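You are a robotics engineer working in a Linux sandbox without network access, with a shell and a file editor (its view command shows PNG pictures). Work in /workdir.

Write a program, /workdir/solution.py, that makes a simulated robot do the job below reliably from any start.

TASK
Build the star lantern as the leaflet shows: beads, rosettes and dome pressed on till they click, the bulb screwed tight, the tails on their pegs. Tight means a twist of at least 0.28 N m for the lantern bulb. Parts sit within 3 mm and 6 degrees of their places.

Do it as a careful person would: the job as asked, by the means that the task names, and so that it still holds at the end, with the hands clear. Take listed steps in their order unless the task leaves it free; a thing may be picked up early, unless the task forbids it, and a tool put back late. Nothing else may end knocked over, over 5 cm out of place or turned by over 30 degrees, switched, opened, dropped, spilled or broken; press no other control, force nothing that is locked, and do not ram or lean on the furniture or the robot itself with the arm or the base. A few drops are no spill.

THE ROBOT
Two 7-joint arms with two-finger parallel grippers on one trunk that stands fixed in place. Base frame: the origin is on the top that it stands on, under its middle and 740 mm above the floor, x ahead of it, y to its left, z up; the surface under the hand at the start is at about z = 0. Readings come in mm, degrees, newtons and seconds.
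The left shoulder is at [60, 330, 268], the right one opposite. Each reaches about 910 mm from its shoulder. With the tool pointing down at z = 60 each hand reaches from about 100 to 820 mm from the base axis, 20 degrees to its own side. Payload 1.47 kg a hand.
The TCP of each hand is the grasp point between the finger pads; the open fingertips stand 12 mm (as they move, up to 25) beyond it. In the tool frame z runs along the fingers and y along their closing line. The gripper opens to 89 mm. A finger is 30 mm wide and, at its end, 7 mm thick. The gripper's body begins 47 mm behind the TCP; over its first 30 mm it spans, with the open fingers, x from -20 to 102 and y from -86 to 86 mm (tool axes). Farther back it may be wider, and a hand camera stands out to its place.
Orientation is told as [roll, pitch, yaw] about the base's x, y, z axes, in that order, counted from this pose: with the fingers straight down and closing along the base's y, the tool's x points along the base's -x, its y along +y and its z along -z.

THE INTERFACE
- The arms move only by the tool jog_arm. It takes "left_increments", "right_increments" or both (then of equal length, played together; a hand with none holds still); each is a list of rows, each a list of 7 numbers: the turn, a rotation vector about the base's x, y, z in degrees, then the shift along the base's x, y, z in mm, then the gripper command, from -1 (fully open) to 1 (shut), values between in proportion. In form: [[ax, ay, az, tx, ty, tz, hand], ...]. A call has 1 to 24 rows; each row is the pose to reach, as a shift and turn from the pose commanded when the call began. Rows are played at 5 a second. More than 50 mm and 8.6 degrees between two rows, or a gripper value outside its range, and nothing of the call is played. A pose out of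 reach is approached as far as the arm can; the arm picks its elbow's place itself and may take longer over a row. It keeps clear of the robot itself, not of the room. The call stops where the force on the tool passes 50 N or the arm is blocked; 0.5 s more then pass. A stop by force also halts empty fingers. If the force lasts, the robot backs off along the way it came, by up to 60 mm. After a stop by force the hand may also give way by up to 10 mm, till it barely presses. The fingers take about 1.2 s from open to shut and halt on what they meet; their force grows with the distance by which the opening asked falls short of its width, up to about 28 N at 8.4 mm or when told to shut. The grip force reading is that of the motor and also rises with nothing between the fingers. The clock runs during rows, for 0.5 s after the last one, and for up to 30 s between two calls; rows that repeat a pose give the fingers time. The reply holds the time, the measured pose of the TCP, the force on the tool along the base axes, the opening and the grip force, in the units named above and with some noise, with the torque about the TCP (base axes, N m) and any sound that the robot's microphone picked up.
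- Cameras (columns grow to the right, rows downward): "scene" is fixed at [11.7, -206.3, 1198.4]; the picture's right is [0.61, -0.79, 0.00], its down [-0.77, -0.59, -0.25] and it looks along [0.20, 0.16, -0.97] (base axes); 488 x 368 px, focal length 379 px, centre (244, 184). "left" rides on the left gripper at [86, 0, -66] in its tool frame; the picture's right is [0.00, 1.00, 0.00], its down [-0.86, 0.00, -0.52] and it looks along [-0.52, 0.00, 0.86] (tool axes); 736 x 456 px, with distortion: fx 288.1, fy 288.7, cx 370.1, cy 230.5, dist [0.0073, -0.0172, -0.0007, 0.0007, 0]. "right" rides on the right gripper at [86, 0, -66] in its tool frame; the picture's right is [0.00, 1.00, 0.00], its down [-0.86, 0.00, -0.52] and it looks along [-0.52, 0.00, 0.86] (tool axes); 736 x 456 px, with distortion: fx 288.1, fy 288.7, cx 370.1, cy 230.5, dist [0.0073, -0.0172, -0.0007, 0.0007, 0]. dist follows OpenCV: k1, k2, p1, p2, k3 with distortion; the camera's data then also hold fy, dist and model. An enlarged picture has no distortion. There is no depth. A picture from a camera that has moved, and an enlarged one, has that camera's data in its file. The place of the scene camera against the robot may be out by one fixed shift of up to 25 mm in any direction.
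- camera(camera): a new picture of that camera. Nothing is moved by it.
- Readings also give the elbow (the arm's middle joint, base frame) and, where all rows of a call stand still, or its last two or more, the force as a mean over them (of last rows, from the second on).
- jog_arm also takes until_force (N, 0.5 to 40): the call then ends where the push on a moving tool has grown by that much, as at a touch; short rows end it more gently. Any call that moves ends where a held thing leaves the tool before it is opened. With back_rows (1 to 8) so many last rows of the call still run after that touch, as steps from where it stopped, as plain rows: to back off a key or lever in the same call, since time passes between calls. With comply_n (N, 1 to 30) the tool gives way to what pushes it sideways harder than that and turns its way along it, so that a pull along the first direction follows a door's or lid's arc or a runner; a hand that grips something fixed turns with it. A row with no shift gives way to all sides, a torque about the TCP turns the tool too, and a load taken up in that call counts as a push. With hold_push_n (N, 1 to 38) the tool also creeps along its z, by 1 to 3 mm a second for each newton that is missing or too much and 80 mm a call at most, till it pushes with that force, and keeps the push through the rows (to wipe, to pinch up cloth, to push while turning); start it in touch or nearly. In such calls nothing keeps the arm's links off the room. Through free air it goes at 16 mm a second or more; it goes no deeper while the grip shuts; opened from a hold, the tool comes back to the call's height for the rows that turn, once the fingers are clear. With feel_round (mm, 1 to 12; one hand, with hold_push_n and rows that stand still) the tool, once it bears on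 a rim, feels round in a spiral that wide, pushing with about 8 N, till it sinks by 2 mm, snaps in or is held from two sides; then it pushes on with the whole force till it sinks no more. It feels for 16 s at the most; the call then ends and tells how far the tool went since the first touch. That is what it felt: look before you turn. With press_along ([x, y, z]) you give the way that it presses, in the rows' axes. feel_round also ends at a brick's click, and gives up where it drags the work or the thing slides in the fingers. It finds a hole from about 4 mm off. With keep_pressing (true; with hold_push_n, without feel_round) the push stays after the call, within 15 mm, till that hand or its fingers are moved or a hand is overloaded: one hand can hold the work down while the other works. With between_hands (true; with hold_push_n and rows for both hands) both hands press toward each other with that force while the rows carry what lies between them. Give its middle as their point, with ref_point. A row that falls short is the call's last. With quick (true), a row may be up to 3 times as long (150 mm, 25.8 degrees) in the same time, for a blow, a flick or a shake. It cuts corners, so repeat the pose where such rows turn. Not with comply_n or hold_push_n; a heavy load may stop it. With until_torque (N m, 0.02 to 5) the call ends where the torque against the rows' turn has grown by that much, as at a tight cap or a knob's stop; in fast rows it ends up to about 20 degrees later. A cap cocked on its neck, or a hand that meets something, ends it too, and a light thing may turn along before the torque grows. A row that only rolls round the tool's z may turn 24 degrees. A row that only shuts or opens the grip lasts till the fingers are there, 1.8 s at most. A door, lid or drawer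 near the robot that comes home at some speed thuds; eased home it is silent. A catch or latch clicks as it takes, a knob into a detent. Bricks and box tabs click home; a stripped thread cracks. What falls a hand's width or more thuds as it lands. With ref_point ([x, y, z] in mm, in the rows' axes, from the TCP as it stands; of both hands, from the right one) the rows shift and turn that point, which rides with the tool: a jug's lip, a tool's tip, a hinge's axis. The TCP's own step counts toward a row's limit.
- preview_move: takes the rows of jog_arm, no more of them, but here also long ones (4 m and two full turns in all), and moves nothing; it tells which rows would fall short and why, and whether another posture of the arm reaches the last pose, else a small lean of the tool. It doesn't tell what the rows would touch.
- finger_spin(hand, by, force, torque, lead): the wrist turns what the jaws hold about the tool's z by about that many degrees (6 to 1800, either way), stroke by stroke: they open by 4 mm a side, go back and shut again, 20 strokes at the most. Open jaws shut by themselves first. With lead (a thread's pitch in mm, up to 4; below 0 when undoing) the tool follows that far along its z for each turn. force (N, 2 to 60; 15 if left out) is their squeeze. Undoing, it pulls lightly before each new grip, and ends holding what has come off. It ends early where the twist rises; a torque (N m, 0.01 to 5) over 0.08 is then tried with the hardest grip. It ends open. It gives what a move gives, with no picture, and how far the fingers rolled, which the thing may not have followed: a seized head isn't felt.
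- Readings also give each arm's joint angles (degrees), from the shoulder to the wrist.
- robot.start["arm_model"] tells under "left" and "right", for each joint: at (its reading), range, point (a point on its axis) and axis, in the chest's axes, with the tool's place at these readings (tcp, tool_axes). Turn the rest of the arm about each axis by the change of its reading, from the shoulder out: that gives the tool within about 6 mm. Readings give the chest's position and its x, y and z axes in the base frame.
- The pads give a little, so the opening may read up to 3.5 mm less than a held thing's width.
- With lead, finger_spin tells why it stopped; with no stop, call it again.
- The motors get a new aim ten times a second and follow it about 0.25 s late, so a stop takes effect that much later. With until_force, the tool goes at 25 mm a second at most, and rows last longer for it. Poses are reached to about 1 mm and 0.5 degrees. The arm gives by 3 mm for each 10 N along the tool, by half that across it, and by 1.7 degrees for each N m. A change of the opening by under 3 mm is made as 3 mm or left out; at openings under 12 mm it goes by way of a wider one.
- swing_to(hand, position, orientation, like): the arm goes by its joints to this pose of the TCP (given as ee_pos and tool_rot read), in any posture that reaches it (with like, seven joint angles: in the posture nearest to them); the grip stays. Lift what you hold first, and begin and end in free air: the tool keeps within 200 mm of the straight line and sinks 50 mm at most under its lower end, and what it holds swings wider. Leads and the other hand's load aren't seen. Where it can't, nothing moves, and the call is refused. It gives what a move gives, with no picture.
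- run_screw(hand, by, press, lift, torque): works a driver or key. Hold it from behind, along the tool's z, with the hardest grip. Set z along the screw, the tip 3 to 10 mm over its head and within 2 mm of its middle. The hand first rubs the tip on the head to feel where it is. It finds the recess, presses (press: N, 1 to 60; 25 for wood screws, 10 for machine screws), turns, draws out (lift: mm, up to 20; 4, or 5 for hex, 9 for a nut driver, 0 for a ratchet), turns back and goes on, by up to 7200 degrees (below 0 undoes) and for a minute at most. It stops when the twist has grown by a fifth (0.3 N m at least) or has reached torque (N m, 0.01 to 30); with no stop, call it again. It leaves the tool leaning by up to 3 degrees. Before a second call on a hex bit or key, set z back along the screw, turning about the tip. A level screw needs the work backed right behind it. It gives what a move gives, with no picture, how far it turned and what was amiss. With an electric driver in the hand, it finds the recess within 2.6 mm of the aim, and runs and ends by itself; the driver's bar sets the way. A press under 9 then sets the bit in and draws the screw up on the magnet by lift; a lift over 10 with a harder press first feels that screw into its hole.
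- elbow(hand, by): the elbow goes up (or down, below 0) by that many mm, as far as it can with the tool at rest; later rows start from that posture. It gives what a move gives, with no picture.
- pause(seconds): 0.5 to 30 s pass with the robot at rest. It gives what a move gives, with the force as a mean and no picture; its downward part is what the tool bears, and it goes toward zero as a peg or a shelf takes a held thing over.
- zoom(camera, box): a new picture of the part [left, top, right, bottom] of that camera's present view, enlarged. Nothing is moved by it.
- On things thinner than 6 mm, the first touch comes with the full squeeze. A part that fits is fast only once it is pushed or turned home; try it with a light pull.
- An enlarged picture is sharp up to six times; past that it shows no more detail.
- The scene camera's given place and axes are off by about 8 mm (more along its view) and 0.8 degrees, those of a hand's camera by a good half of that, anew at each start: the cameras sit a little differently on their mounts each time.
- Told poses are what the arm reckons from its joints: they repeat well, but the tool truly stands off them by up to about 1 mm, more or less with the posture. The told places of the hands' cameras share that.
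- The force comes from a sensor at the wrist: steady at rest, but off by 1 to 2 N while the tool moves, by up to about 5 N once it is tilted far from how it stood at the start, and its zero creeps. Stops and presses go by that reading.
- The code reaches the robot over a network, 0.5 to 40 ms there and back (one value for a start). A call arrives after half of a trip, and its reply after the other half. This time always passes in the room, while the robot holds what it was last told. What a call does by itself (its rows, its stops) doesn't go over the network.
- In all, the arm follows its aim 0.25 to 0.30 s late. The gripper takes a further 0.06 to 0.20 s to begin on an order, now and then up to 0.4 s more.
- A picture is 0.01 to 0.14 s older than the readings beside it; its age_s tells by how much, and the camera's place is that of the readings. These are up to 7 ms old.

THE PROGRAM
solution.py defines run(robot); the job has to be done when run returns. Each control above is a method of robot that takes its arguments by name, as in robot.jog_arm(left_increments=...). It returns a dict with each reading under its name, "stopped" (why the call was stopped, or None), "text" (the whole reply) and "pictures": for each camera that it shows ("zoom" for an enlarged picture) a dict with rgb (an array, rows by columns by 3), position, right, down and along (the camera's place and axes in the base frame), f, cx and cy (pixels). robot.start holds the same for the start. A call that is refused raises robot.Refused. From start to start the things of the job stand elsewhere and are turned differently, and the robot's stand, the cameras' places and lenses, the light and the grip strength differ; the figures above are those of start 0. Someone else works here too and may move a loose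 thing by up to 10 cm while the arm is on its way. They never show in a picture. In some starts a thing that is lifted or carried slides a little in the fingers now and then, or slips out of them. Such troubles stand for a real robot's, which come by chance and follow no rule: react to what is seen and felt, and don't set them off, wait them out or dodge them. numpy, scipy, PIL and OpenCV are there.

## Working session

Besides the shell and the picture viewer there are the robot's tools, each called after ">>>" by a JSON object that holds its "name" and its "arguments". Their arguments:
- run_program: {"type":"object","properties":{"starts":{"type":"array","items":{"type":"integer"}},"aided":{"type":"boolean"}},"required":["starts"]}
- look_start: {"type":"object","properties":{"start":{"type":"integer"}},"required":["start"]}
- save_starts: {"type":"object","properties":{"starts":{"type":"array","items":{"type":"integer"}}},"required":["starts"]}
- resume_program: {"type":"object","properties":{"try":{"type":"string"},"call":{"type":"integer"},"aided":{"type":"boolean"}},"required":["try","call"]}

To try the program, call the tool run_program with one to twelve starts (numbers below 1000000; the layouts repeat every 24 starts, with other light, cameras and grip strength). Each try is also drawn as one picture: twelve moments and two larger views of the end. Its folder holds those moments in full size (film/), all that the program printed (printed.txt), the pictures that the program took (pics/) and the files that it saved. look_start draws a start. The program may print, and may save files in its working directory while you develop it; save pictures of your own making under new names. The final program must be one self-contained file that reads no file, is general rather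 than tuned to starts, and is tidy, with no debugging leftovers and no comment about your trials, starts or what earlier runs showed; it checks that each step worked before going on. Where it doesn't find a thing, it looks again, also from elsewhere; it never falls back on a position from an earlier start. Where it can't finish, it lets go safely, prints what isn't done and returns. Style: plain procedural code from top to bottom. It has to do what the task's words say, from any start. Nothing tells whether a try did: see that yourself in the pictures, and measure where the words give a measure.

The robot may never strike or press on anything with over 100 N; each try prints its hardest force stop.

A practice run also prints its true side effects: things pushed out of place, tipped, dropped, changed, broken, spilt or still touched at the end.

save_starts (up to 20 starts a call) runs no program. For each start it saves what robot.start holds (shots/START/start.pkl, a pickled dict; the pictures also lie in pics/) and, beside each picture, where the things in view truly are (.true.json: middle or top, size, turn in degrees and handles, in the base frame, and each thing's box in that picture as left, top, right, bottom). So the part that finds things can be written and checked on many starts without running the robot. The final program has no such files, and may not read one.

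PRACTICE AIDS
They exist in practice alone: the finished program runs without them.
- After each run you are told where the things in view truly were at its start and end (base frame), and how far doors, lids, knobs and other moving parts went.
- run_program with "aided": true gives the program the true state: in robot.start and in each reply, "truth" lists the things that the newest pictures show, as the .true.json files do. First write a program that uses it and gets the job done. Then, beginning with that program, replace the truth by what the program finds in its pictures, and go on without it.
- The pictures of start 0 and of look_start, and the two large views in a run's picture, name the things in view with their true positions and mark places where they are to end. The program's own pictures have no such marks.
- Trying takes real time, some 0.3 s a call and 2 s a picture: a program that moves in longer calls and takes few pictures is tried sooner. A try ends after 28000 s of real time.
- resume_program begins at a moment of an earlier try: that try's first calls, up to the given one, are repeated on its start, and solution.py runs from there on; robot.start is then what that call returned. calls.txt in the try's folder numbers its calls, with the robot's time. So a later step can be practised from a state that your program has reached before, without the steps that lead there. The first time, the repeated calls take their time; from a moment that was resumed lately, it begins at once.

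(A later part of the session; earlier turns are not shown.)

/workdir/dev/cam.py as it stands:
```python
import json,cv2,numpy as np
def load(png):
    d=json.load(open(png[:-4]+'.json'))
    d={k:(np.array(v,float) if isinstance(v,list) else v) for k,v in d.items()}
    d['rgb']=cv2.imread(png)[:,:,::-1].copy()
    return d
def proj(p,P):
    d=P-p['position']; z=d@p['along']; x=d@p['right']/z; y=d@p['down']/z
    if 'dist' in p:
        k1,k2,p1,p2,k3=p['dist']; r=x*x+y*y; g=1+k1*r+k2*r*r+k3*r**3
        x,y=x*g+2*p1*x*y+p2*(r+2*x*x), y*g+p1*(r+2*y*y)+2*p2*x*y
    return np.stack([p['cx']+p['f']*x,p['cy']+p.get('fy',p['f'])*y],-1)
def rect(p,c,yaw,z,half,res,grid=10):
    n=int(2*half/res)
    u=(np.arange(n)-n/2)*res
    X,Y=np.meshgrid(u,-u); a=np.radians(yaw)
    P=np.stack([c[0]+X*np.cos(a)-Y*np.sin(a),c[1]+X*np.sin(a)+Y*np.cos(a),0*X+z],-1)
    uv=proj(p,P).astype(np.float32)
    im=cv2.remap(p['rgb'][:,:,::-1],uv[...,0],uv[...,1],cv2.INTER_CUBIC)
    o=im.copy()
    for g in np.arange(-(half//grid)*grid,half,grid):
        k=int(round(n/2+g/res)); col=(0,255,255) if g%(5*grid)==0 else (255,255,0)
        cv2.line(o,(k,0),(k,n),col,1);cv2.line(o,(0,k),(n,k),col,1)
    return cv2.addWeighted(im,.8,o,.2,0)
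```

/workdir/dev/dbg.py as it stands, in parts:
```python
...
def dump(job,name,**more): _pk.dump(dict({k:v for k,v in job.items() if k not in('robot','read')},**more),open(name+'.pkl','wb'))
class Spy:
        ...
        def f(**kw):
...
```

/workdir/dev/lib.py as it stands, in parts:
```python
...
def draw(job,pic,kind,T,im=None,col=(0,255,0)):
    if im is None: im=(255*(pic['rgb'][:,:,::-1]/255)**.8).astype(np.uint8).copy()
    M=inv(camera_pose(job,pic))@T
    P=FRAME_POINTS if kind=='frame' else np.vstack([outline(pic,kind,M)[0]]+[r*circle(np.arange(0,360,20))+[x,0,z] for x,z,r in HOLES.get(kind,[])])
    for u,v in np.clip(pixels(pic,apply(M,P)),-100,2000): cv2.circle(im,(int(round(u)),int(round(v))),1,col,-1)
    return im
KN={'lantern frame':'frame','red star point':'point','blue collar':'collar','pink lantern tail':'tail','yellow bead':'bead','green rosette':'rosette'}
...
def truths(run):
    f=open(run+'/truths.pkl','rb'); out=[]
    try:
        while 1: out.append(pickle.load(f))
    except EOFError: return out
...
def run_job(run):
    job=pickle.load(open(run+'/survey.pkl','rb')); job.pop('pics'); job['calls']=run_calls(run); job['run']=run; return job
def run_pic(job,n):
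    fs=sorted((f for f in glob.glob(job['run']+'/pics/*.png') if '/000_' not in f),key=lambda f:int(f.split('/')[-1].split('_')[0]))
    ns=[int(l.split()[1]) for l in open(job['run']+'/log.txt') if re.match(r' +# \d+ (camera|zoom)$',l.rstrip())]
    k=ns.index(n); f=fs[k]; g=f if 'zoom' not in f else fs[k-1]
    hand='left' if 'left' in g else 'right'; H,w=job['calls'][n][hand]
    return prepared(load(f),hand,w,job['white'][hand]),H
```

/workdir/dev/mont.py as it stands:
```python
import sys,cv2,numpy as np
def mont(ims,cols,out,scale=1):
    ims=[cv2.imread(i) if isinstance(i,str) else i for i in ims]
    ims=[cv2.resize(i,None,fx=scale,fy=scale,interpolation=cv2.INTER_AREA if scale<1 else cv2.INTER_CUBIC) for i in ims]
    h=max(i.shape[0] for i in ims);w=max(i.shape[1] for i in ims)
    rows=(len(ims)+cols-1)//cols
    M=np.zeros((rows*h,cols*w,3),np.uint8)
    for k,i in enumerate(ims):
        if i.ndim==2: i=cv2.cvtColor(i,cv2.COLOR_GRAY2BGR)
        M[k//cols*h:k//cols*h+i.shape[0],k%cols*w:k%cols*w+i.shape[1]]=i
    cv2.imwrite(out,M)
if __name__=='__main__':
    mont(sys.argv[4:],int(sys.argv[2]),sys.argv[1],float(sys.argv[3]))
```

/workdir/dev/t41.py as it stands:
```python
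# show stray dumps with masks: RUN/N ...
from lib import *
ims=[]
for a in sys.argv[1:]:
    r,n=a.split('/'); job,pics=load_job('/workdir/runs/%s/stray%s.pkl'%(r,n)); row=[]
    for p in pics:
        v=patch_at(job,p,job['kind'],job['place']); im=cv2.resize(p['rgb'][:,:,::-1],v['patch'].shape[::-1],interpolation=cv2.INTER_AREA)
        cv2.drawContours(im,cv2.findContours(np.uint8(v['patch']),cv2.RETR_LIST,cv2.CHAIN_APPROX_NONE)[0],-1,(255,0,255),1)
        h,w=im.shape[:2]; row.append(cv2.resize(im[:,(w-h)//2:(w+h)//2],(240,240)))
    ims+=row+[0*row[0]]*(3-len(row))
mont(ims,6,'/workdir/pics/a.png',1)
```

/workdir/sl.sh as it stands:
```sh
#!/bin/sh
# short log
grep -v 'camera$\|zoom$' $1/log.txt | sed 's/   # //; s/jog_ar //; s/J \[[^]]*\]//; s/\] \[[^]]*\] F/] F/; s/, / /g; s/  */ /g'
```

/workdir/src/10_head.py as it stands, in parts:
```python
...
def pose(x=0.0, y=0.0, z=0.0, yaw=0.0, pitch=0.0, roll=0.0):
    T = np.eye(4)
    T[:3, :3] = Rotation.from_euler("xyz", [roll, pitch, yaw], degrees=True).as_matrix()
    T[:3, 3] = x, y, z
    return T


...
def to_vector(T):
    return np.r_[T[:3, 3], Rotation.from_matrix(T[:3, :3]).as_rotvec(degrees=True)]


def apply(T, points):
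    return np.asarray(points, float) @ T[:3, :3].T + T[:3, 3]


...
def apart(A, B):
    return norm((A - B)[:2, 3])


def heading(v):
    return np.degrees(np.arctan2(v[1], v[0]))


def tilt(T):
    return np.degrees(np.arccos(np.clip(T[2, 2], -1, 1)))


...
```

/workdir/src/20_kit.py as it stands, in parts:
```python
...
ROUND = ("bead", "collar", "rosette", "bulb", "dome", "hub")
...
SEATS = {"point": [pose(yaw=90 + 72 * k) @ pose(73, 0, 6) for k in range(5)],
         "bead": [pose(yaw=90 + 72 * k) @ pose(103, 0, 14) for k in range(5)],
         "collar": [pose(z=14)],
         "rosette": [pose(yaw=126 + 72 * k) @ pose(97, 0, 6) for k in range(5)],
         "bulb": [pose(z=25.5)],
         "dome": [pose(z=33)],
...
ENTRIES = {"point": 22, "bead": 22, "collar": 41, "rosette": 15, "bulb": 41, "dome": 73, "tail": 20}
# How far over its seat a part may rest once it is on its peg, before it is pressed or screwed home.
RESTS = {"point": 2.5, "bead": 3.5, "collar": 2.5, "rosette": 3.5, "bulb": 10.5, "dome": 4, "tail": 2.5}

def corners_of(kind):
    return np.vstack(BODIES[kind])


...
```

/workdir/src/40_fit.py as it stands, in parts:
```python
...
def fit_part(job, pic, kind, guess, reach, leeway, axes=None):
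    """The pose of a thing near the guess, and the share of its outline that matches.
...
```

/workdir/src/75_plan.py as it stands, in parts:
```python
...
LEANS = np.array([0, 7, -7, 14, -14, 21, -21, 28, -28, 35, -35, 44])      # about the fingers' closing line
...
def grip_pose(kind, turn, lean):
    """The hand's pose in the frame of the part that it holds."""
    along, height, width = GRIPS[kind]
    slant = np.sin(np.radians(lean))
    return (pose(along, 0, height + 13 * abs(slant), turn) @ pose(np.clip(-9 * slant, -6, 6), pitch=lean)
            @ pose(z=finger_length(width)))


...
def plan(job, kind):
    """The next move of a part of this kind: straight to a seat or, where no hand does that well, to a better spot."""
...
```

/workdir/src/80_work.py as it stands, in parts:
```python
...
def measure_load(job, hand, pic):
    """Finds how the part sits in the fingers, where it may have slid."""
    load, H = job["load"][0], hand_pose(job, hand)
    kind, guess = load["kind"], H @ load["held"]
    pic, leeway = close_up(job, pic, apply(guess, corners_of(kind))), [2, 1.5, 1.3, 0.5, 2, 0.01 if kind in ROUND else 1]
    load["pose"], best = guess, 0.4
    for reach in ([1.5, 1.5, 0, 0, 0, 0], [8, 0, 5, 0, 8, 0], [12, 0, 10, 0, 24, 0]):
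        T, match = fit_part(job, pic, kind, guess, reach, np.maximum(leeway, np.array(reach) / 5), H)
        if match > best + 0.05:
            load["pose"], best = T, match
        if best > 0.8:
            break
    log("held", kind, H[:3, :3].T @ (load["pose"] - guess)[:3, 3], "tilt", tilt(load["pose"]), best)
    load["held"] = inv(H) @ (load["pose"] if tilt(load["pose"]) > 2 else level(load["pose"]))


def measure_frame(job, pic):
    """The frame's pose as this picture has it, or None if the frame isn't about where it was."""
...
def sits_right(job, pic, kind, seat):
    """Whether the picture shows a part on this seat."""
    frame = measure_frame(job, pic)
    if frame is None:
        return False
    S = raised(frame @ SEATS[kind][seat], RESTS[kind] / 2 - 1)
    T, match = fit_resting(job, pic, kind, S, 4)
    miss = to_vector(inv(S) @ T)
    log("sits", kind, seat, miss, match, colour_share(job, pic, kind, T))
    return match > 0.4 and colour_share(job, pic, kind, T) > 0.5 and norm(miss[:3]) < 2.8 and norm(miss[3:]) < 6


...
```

View /workdir/pics/a.png

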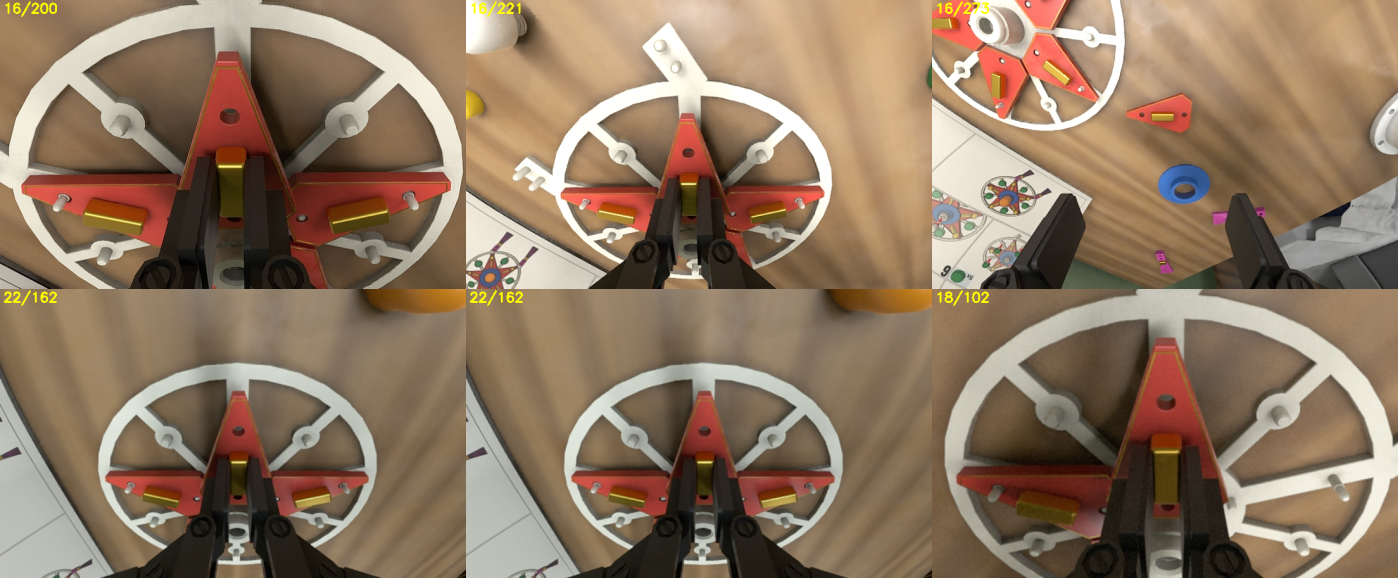

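```bash
cd /workdir/dev; cat > t43.py <<'E'
# held part fit overlay + truth: RUN/N(camera call)/kind
from lib import *
import lib
lib.log=lambda *a: print(*a)
ims=[]
for a in sys.argv[1:]:
    r,n,kind=a.split('/'); n=int(n); job=run_job('/workdir/runs/'+r); pic,H=run_pic(job,n); z,_=run_pic(job,n+1)
    job['read']={pic['hand']+'_ee_pos':H[:3,3],pic['hand']+'_tool_rot':Rotation.from_matrix(H[:3,:3]).as_euler('xyz',degrees=True)}
    F=measure_frame(job,pic); S=min((F@S for S in SEATS[kind]),key=lambda S:apart(S,H))
    g=min((grip_pose(kind,t,l) for t in (0,180) for l in LEANS),key=lambda g:norm(to_vector(inv(S@g)@H)[3:]))
    job['load']=[dict(kind=kind,held=inv(g))]; lib.close_up=lambda *a:z; measure_load(job,pic['hand'],pic); T=job['load'][0]['pose']
    print('part vs seat',to_vector(inv(S)@T)); T2,m=fit_part(job,z,kind,T,[0]*6,[3,3,3,5,5,5],H); print('free',to_vector(inv(S)@T2),m)
    try:
        tr=dict(truths('/workdir/runs/'+r))[n]; f=[t for t in tr if 'frame' in t['name']][0]; p=max((t for t in tr if KN.get(t['name'])==kind),key=lambda t:t['centre'][2]); print(f['centre'],f['yaw'],p,heading(T[:,0]),heading(F[:,0]))
    except Exception as e: print(e)
    im=draw(job,z,kind,T,col=(0,255,0)); im=draw(job,z,'frame',F,im,col=(255,0,0)); h,w=im.shape[:2]; ims.append(cv2.resize(im[:,w//2-h//3:w//2+h//3],(480,720)))
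mont(ims,3,'/workdir/pics/a.png',1)
E
python3 t43.py 035_start16/199/point 035_start22/162/point 035_start18/101/point; cat t33.py
```

```text
frame [-0.34  0.42 -0.79  0.08 -0.1  -0.03] 0.7422003284072249
held point [ 0.04 -0.28 -1.43] tilt 1.8175241534737816 0.8148148148148148
part vs seat [ 0.2   0.14 24.96 -0.18 -1.94  0.13]
free [ 0.03  0.17 24.81  0.32 -1.77  0.17] 0.8656716417910447
[381.0, -158.0, 21.0] 1.0 {'name': 'red star point', 'centre': [337.0, -219.0, 38.0], 'size': [95.0, 61.0, 19.0], 'yaw': -125.0, 'tilt': 4, 'foot_top_z': [26.0, 51.0]} -124.6184106004471 1.2519460760871959
frame [-0.31 -0.    0.3  -0.06  0.01  0.01] 0.7544483985765125
held point [-1.02 -0.32 -0.07] tilt 0.6510003512965874 0.832
part vs seat [ 0.75 -0.48 25.99  0.01  0.59  0.09]
free [ 0.75 -0.47 26.    0.21  0.63  0.08] 0.816
[381.0, 443.0, 21.0] -175.0 {'name': 'red star point', 'centre': [387.0, 362.0, 39.0], 'size': [95.0, 61.0, 19.0], 'yaw': -85.0, 'tilt': 3, 'foot_top_z': [27.0, 50.0]} -85.22550410025389 -175.31705126268736
frame [ 0.05 -0.05  0.56  0.09  0.07  0.  ] 0.8496621621621622
held point [-0.76  0.1  -0.58] tilt 0.3301750209472023 0.8015873015873016
part vs seat [ 1.16  0.14 25.47  0.14  0.19 -0.28]
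free [ 1.07  0.16 25.34  0.53  0.32 -0.27] 0.8015873015873016
[269.0, -113.0, 21.0] 8.0 {'name': 'red star point', 'centre': [324.0, -167.0, 38.0], 'size': [95.0, 61.0, 19.0], 'yaw': -46.0, 'tilt': 3, 'foot_top_z': [26.0, 50.0]} -46.42753397241089 7.85058519279552
from lib import *
def nums(s): return np.array([float(x) for x in re.findall(r'-?\d+\.?\d*(?:e-?\d+)?',s)])
K=sys.argv[1]
for r in sys.argv[2:]:
    kind=None; out=[]
    for l in open(r+'/log.txt'):
        w=l.split()
        m=re.match(r' +# (\d+) t\d+ \S+ (l|r) .*?\[([-\d., ]+)\] \[([-\d., ]+)\] F (\[[^]]*\]).* w ([-\d.]+) ([-\d.]+)',l)
        if m:
            H=pose(*eval(m.group(3)),*eval(m.group(4))[::-1]); hand=m.group(2)
            if kind==K and zp is None and float(m.group(7))>20: zp=H[2,3]
        if w[0]=='PLAN':
            kind=w[1]; held=0; zp=None; new=True
        if kind!=K: continue
        if w[0]=='held': held=held+nums(l)[:3]; new=True
        if w[0] in('touch','felt'):
            d=nums(l); e=level(H)[:3,:3].T@d
            if new: out.append('\n  %s t%.0f zp%.1f h(%.1f %.1f %.1f)'%(hand,tilt(H),zp,*held)); new=False
            out.append('%s(%.1f %.1f|%.0f)'%(w[0][0].replace('t',''),*e))
    print(r[-7:],' '.join(out).replace('0.','.'))
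```

View /workdir/pics/a.png

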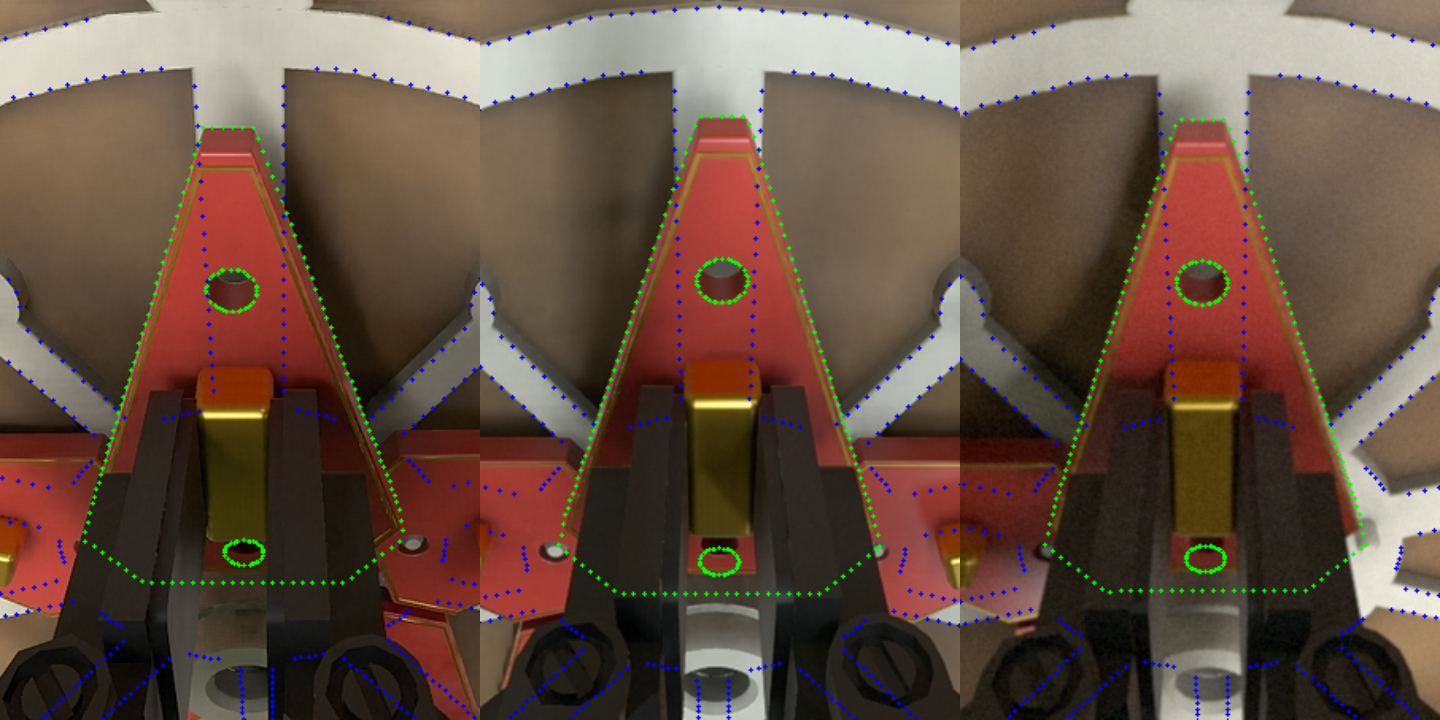

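```bash
cd /workdir/dev; cat > t44.py <<'E'
# collect held-part cases (first look over a seat) from aided runs -> held.pkl
from lib import *
cases=[]
for r in sys.argv[1:]:
    job=run_job(r); TR=dict(truths(r)); plan=None
    for n,c in job['calls'].items():
        for l in c['lines']:
            if l.startswith('held') and plan and 'seat None' not in plan:
                kind=plan.split()[1]; lean=float(plan.split('lean')[1].split()[0]); plan=None
                if kind not in('point','tail','collar','rosette','bead'): continue
                z,H=run_pic(job,n); ps=[t for t in TR[n-1] if KN.get(t['name'])==kind and t['centre'][2]>27 and norm(np.array(t['centre'][:2])-H[:2,3])<50]
                if not ps: continue
                p=ps[0]; S=pose(*H[:3,3],p['yaw'] if kind not in ROUND else heading(H[:,1])-90)
                g=min((grip_pose(kind,t,l) for t in (0,180) for l in LEANS),key=lambda g:norm(to_vector(inv(S@g)@H)[3:]))
                cases.append(dict(r=r[-2:],n=n,kind=kind,H=H,g=g,true=p,fix=job['fix'],pic={k:(cv2.imencode('.png',v)[1] if k=='rgb' else v) for k,v in z.items()}))
pickle.dump(cases,open('held.pkl','wb')); print(len(cases))
E
python3 t44.py ../runs/035_*; cat > t45.py <<'E'
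from lib import *
import lib
cases=[c for c in pickle.load(open('held.pkl','rb')) if c['kind'] in sys.argv[1:]]
out=[]
for c in cases:
    z=dict(c['pic'],rgb=cv2.imdecode(c['pic']['rgb'],1)); H=c['H']; hand=z['hand']; kind=c['kind']
    job=dict(fix=c['fix'],load=[dict(kind=kind,held=inv(c['g']))],read={hand+'_ee_pos':H[:3,3],hand+'_tool_rot':Rotation.from_matrix(H[:3,:3]).as_euler('xyz',degrees=True)})
    lib.close_up=lambda *a:z; L=[]; lib.log=lambda *a:L.append(a); measure_load(job,hand,z); T=job['load'][0]['pose']; p=c['true']
    tt=p.get('tilt',0); foot=p['foot_top_z'][0] if 'foot_top_z' in p else p['centre'][2]-p['size'][2]/2
    out.append((abs(tilt(T)-tt),apply(T,corners_of(kind))[:,2].min()-foot,L[-1][-1]))
    if tt>1 or tilt(T)>1.6 or abs(out[-1][1])>1.6: print(c['r'],c['n'],kind,'tilt %.1f/%d'%(tilt(T),tt),'dfoot %.1f m%.2f'%out[-1][1:],end=' | ')
out=np.array(out); print('\n',len(out),out.mean(0),out.std(0))
E
python3 t45.py point; python3 t45.py tail;  python3 t45.py collar bead rosette
```

```text
0

 0 nan nan

 0 nan nan

 0 nan nan/workdir/dev/t45.py:12: RuntimeWarning: Mean of empty slice.
  out=np.array(out); print('\n',len(out),out.mean(0),out.std(0))
numpy/_core/_methods.py:144: RuntimeWarning: invalid value encountered in scalar divide
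  ret = ret.dtype.type(ret / rcount)
numpy/_core/_methods.py:222: RuntimeWarning: Degrees of freedom <= 0 for slice
  ret = _var(a, axis=axis, dtype=dtype, out=out, ddof=ddof,
numpy/_core/_methods.py:180: RuntimeWarning: invalid value encountered in divide
  arrmean = um.true_divide(arrmean, div, out=arrmean,
numpy/_core/_methods.py:214: RuntimeWarning: invalid value encountered in scalar divide
  ret = ret.dtype.type(ret / rcount)
/workdir/dev/t45.py:12: RuntimeWarning: Mean of empty slice.
  out=np.array(out); print('\n',len(out),out.mean(0),out.std(0))
numpy/_core/_methods.py:144: RuntimeWarning: invalid value encountered in scalar divide
  ret = ret.dtype.type(ret / rcount)
numpy/_core/_methods.py:222: RuntimeWarning: Degrees of freedom <= 0 for slice
  ret = _var(a, axis=axis, dtype=dtype, out=out, ddof=ddof,
numpy/_core/_methods.py:180: RuntimeWarning: invalid value encountered in divide
  arrmean = um.true_divide(arrmean, div, out=arrmean,
numpy/_core/_methods.py:214: RuntimeWarning: invalid value encountered in scalar divide
  ret = ret.dtype.type(ret / rcount)
/workdir/dev/t45.py:12: RuntimeWarning: Mean of empty slice.
  out=np.array(out); print('\n',len(out),out.mean(0),out.std(0))
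numpy/_core/_methods.py:144: RuntimeWarning: invalid value encountered in scalar divide
  ret = ret.dtype.type(ret / rcount)
numpy/_core/_methods.py:222: RuntimeWarning: Degrees of freedom <= 0 for slice
  ret = _var(a, axis=axis, dtype=dtype, out=out, ddof=ddof,
numpy/_core/_methods.py:180: RuntimeWarning: invalid value encountered in divide
  arrmean = um.true_divide(arrmean, div, out=arrmean,
numpy/_core/_methods.py:214: RuntimeWarning: invalid value encountered in scalar divide
  ret = ret.dtype.type(ret / rcount)
```

```bash
cd /workdir/dev; sed -i "s/^            if l.startswith('held') and plan/            if l.startswith('PLAN'): plan=l\n&/" t44.py; python3 t44.py ../runs/035_* && for k in point tail "collar bead rosette"; do python3 t45.py $k 2>&1 | tail -3; done
```

```text
110
12 86 point tilt 1.9/2 dfoot 0.5 m0.92 | 16 200 point tilt 1.8/4 dfoot 2.8 m0.81 | 18 70 point tilt 2.1/2 dfoot 0.5 m0.87 | 18 86 point tilt 3.2/3 dfoot 0.6 m0.91 | 18 102 point tilt 0.3/3 dfoot 5.2 m0.80 | 18 166 point tilt 2.5/3 dfoot 1.2 m0.88 | 22 163 point tilt 0.7/3 dfoot 4.2 m0.83 | 
 42 [0.49 0.49 0.87] [0.56 1.17 0.06]
12 807 tail tilt 0.7/2 dfoot 3.3 m0.66 | 16 1007 tail tilt 4.1/4 dfoot -0.6 m0.80 | 20 1088 tail tilt 2.2/0 dfoot -3.3 m0.59 | 
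 10 [ 0.71 -0.06  0.79] [0.63 1.62 0.11]
15 763 rosette tilt 0.4/0 dfoot 1.7 m0.81 | 
 58 [0.37 0.34 0.91] [0.23 0.51 0.07]
```

```bash
cd /workdir; cat > /tmp/e.py <<'E'
import sys; sys.path.insert(0,'/workdir/dev'); from sub import *
sub('80','''    for reach in ([1.5, 1.5, 0, 0, 0, 0], [8, 0, 5, 0, 8, 0], [12, 0, 10, 0, 24, 0]):
        T, match = fit_part(job, pic, kind, guess, reach, np.maximum(leeway, np.array(reach) / 5), H)
        if match > best + 0.05:
            load["pose"], best = T, match
        if best > 0.8:
            break
''','''    for reach in ([1.5, 1.5, 0, 0, 0, 0], [4, 0, 4, 0, 4, 0], [8, 0, 6, 0, 10, 0], [12, 0, 10, 0, 24, 0]):
        T, match = fit_part(job, pic, kind, guess, reach, np.maximum(leeway, np.array(reach) / 3), H)
        if match > best + (0.05 if kind in ROUND else 0.03):
            load["pose"], best = T, match
        if best > (0.8 if kind in ROUND else 0.9):
            break
''')
E
python3 /tmp/e.py; cd dev; for k in point tail "collar bead rosette"; do python3 t45.py $k 2>&1 | tail -3; done
```

```text
12 86 point tilt 1.9/2 dfoot 0.5 m0.92 | 16 200 point tilt 3.4/4 dfoot 0.0 m0.89 | 18 70 point tilt 2.1/2 dfoot 0.5 m0.87 | 18 86 point tilt 3.2/3 dfoot 0.6 m0.89 | 18 102 point tilt 2.6/3 dfoot 1.0 m0.89 | 18 166 point tilt 2.5/3 dfoot 1.2 m0.88 | 22 163 point tilt 2.5/3 dfoot 0.2 m0.94 | 
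 42 [0.35 0.24 0.88] [0.19 0.54 0.06]
12 807 tail tilt 1.4/2 dfoot 2.4 m0.71 | 16 1007 tail tilt 4.1/4 dfoot -0.6 m0.80 | 20 1088 tail tilt 2.2/0 dfoot -3.3 m0.59 | 
 10 [ 0.73 -0.11  0.8 ] [0.56 1.46 0.1 ]
15 763 rosette tilt 0.4/0 dfoot 1.7 m0.81 | 15 793 rosette tilt 1.9/1 dfoot 1.3 m0.84 | 
 58 [0.37 0.37 0.91] [0.22 0.51 0.06]
```

```bash
cd /workdir; cat > /tmp/e.py <<'E'
import sys; sys.path.insert(0,'/workdir/dev'); from sub import *
sub('20','RESTS = {"point": 2.5, "bead": 3.5, "collar": 2.5, "rosette": 3.5, "bulb": 10.5, "dome": 4, "tail": 2.5}','RESTS = {"point": 6, "bead": 3.5, "collar": 6, "rosette": 3.5, "bulb": 10.5, "dome": 4, "tail": 6}')
sub('20','# How far over its seat a part may rest once it is on its peg, before it is pressed or screwed home.','# How far over its seat a part may stop and yet be on its peg, ready to be let go, pressed or screwed home.')
sub('80','RESTS[kind] / 2 - 1)','6 if kind == "bulb" else 0.4)')
E
python3 /tmp/e.py; cd dev; python3 t41.py 034_start106/544 035_start12/840 035_start16/{903,925} 035_start20/{539,643,676} 035_start15/{432,1034} 035_start12/177; cd ..; ./sl.sh runs/035_start20 | grep -A9 '^54[0-1] ' | head -9 | cut -c1-130;  ./sl.sh runs/035_start15 | grep -A9 '^43[3] ' | head -11 | cut -c1-130
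```

```text
540 t1011 r [312.4 -332.4 115.1] F [-0.3 -0.8 1.1] Tz 0.02 w 46.7 0.2 
check rosette [ 1.04 -0.38 0.56 -2.26 0.03 4.25] 0.63 0.96
542 t1013 r [313.5 -335.6 66.5] F [-0.1 -1.1 0.8] Tz 0.03 w 46.7 0.1 
543 t1014 r {'until_force': 6} [313.1 -334.5 44.4] F [-0.1 -0.9 0.7] Tz 0.03 w 46.7 0.0 
544 t1016 r [313.2 -334.6 44.5] F [-0.3 -1.0 0.5] Tz 0.03 w 0.0 19.7 
545 t1018 r [313.2 -334.6 44.4] F [-0.2 -1.0 0.7] Tz 0.03 w 46.4 0.1 
546 t1020 r [312.6 -334.2 115.0] F [-0.3 -1.0 0.6] Tz 0.02 w 46.4 0.1 
547 t1026 r [306.7 -334.5 185.2] F [-0.2 -0.9 0.6] Tz -0.01 w 88.8 0.0 
548 t1027 r [317.4 -335.6 196.3] F [-0.5 -0.8 0.5] Tz -0.01 w 88.8 0.0 
433 t846 r [330.0 -114.8 189.5] F [-0.1 -0.4 0.0] Tz 0.0 w 88.8 0.1 
434 t850 swing_ r [172.1 -640.0 329.7] F [0.0 -0.5 -0.1] Tz 0.0 w 88.8 0.1 
435 t852 swing_ l [363.1 -2.7 189.2] F [0.2 -0.1 -0.1] Tz 0.01 w 88.8 0.1 
436 t856 l [351.3 -141.2 123.2] F [0.1 -0.6 -0.8] Tz -0.03 w 46.8 0.0 
check rosette [ 1.27 -0.95 0.66 -0.9 -0.03 1.69] 0.66 0.89
438 t857 l [351.3 -143.4 85.3] F [-0.2 -0.9 -0.9] Tz -0.05 w 46.8 0.0 
439 t860 l {'until_force': 6} [352.2 -143.0 53.1] F [0.2 -0.9 -0.7] Tz -0.06 w 46.8 0.0 
440 t861 l [352.5 -143.1 53.5] F [0.8 -1.1 1.2] Tz -0.05 w 27.6 28.0 
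441 t863 l [351.9 -143.1 53.4] F [0.0 -0.9 -0.6] Tz -0.05 w 46.8 0.1 
442 t864 l [351.9 -142.9 123.5] F [-0.2 -0.9 -0.6] Tz -0.06 w 46.8 0.0 
```

View /workdir/pics/a.png

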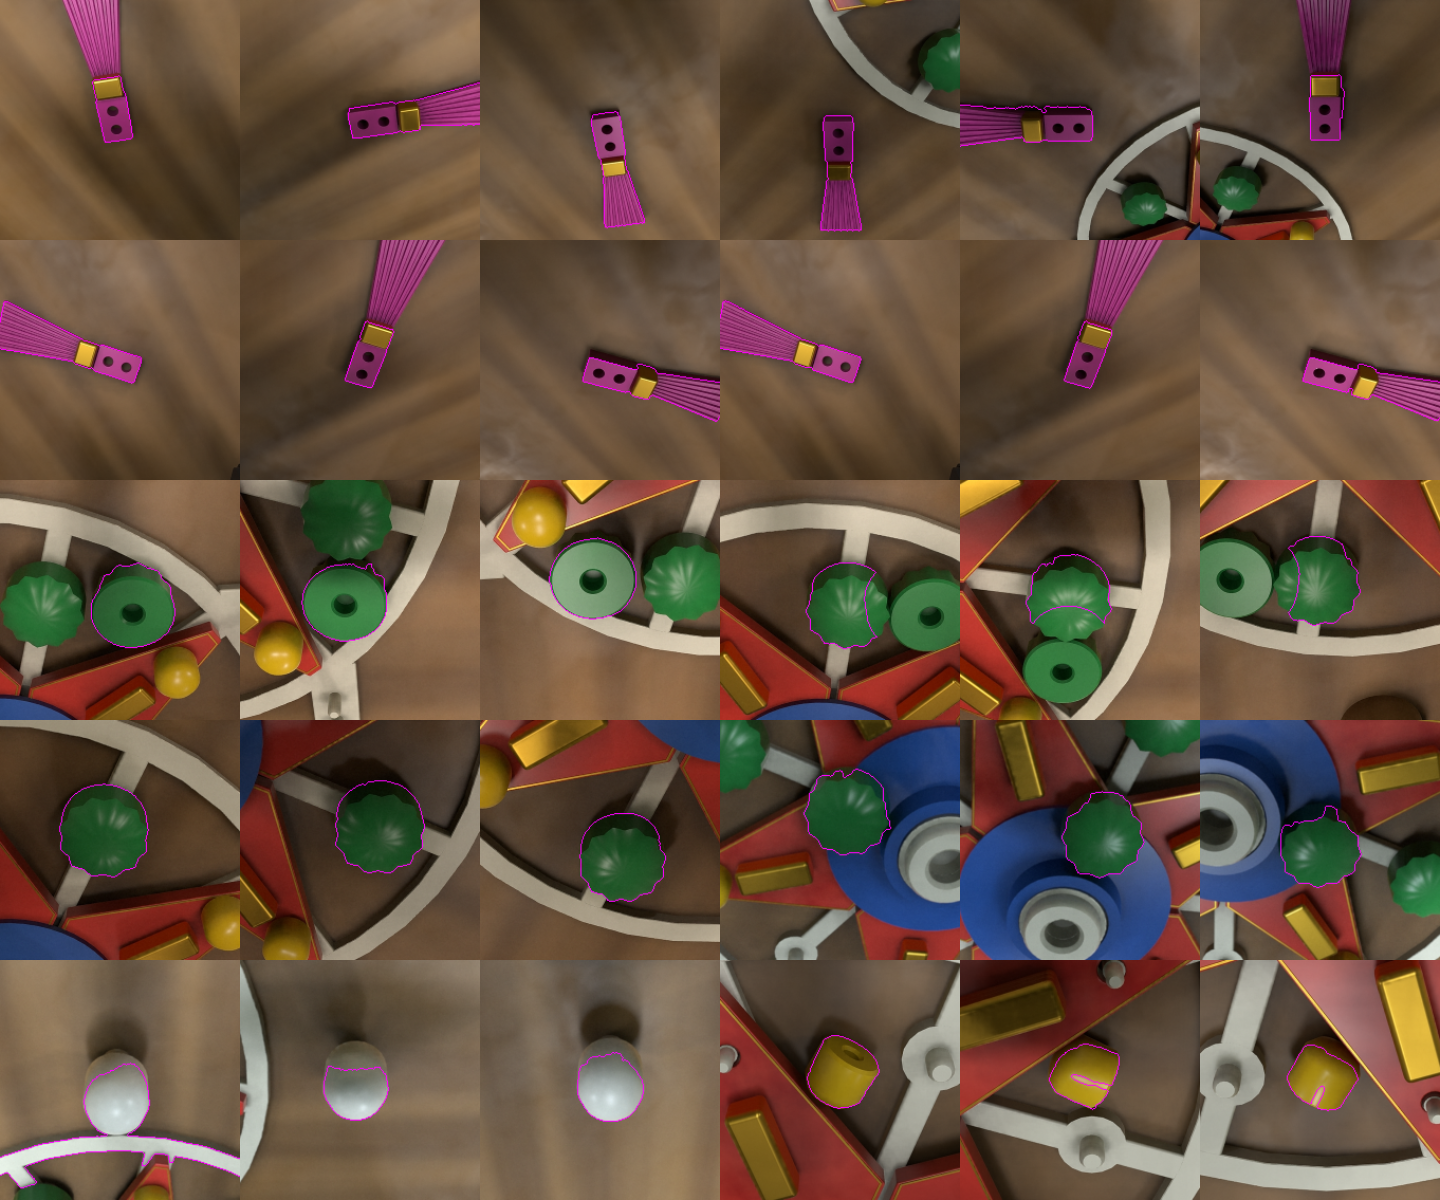

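```bash
cd /workdir && wc -l src/*.py && cat mk.sh sl.sh
```

```text
   75 src/10_head.py
  103 src/20_kit.py
  127 src/30_pics.py
  155 src/40_fit.py
  115 src/45_find.py
  179 src/50_room.py
  141 src/60_move.py
   91 src/70_survey.py
  125 src/72_stray.py
  141 src/75_plan.py
  216 src/80_work.py
   58 src/85_bulb.py
   48 src/87_slide.py
   89 src/90_run.py
 1663 total
#!/bin/sh
# mk.sh [extra files]: development build with logging
cd /workdir; cat src/*.py dev/dbg.py "$@" > solution.py; python3 -m py_compile solution.py
#!/bin/sh
# short log
grep -v 'camera$\|zoom$' $1/log.txt | sed 's/   # //; s/jog_ar //; s/J \[[^]]*\]//; s/\] \[[^]]*\] F/] F/; s/, / /g; s/  */ /g'
```

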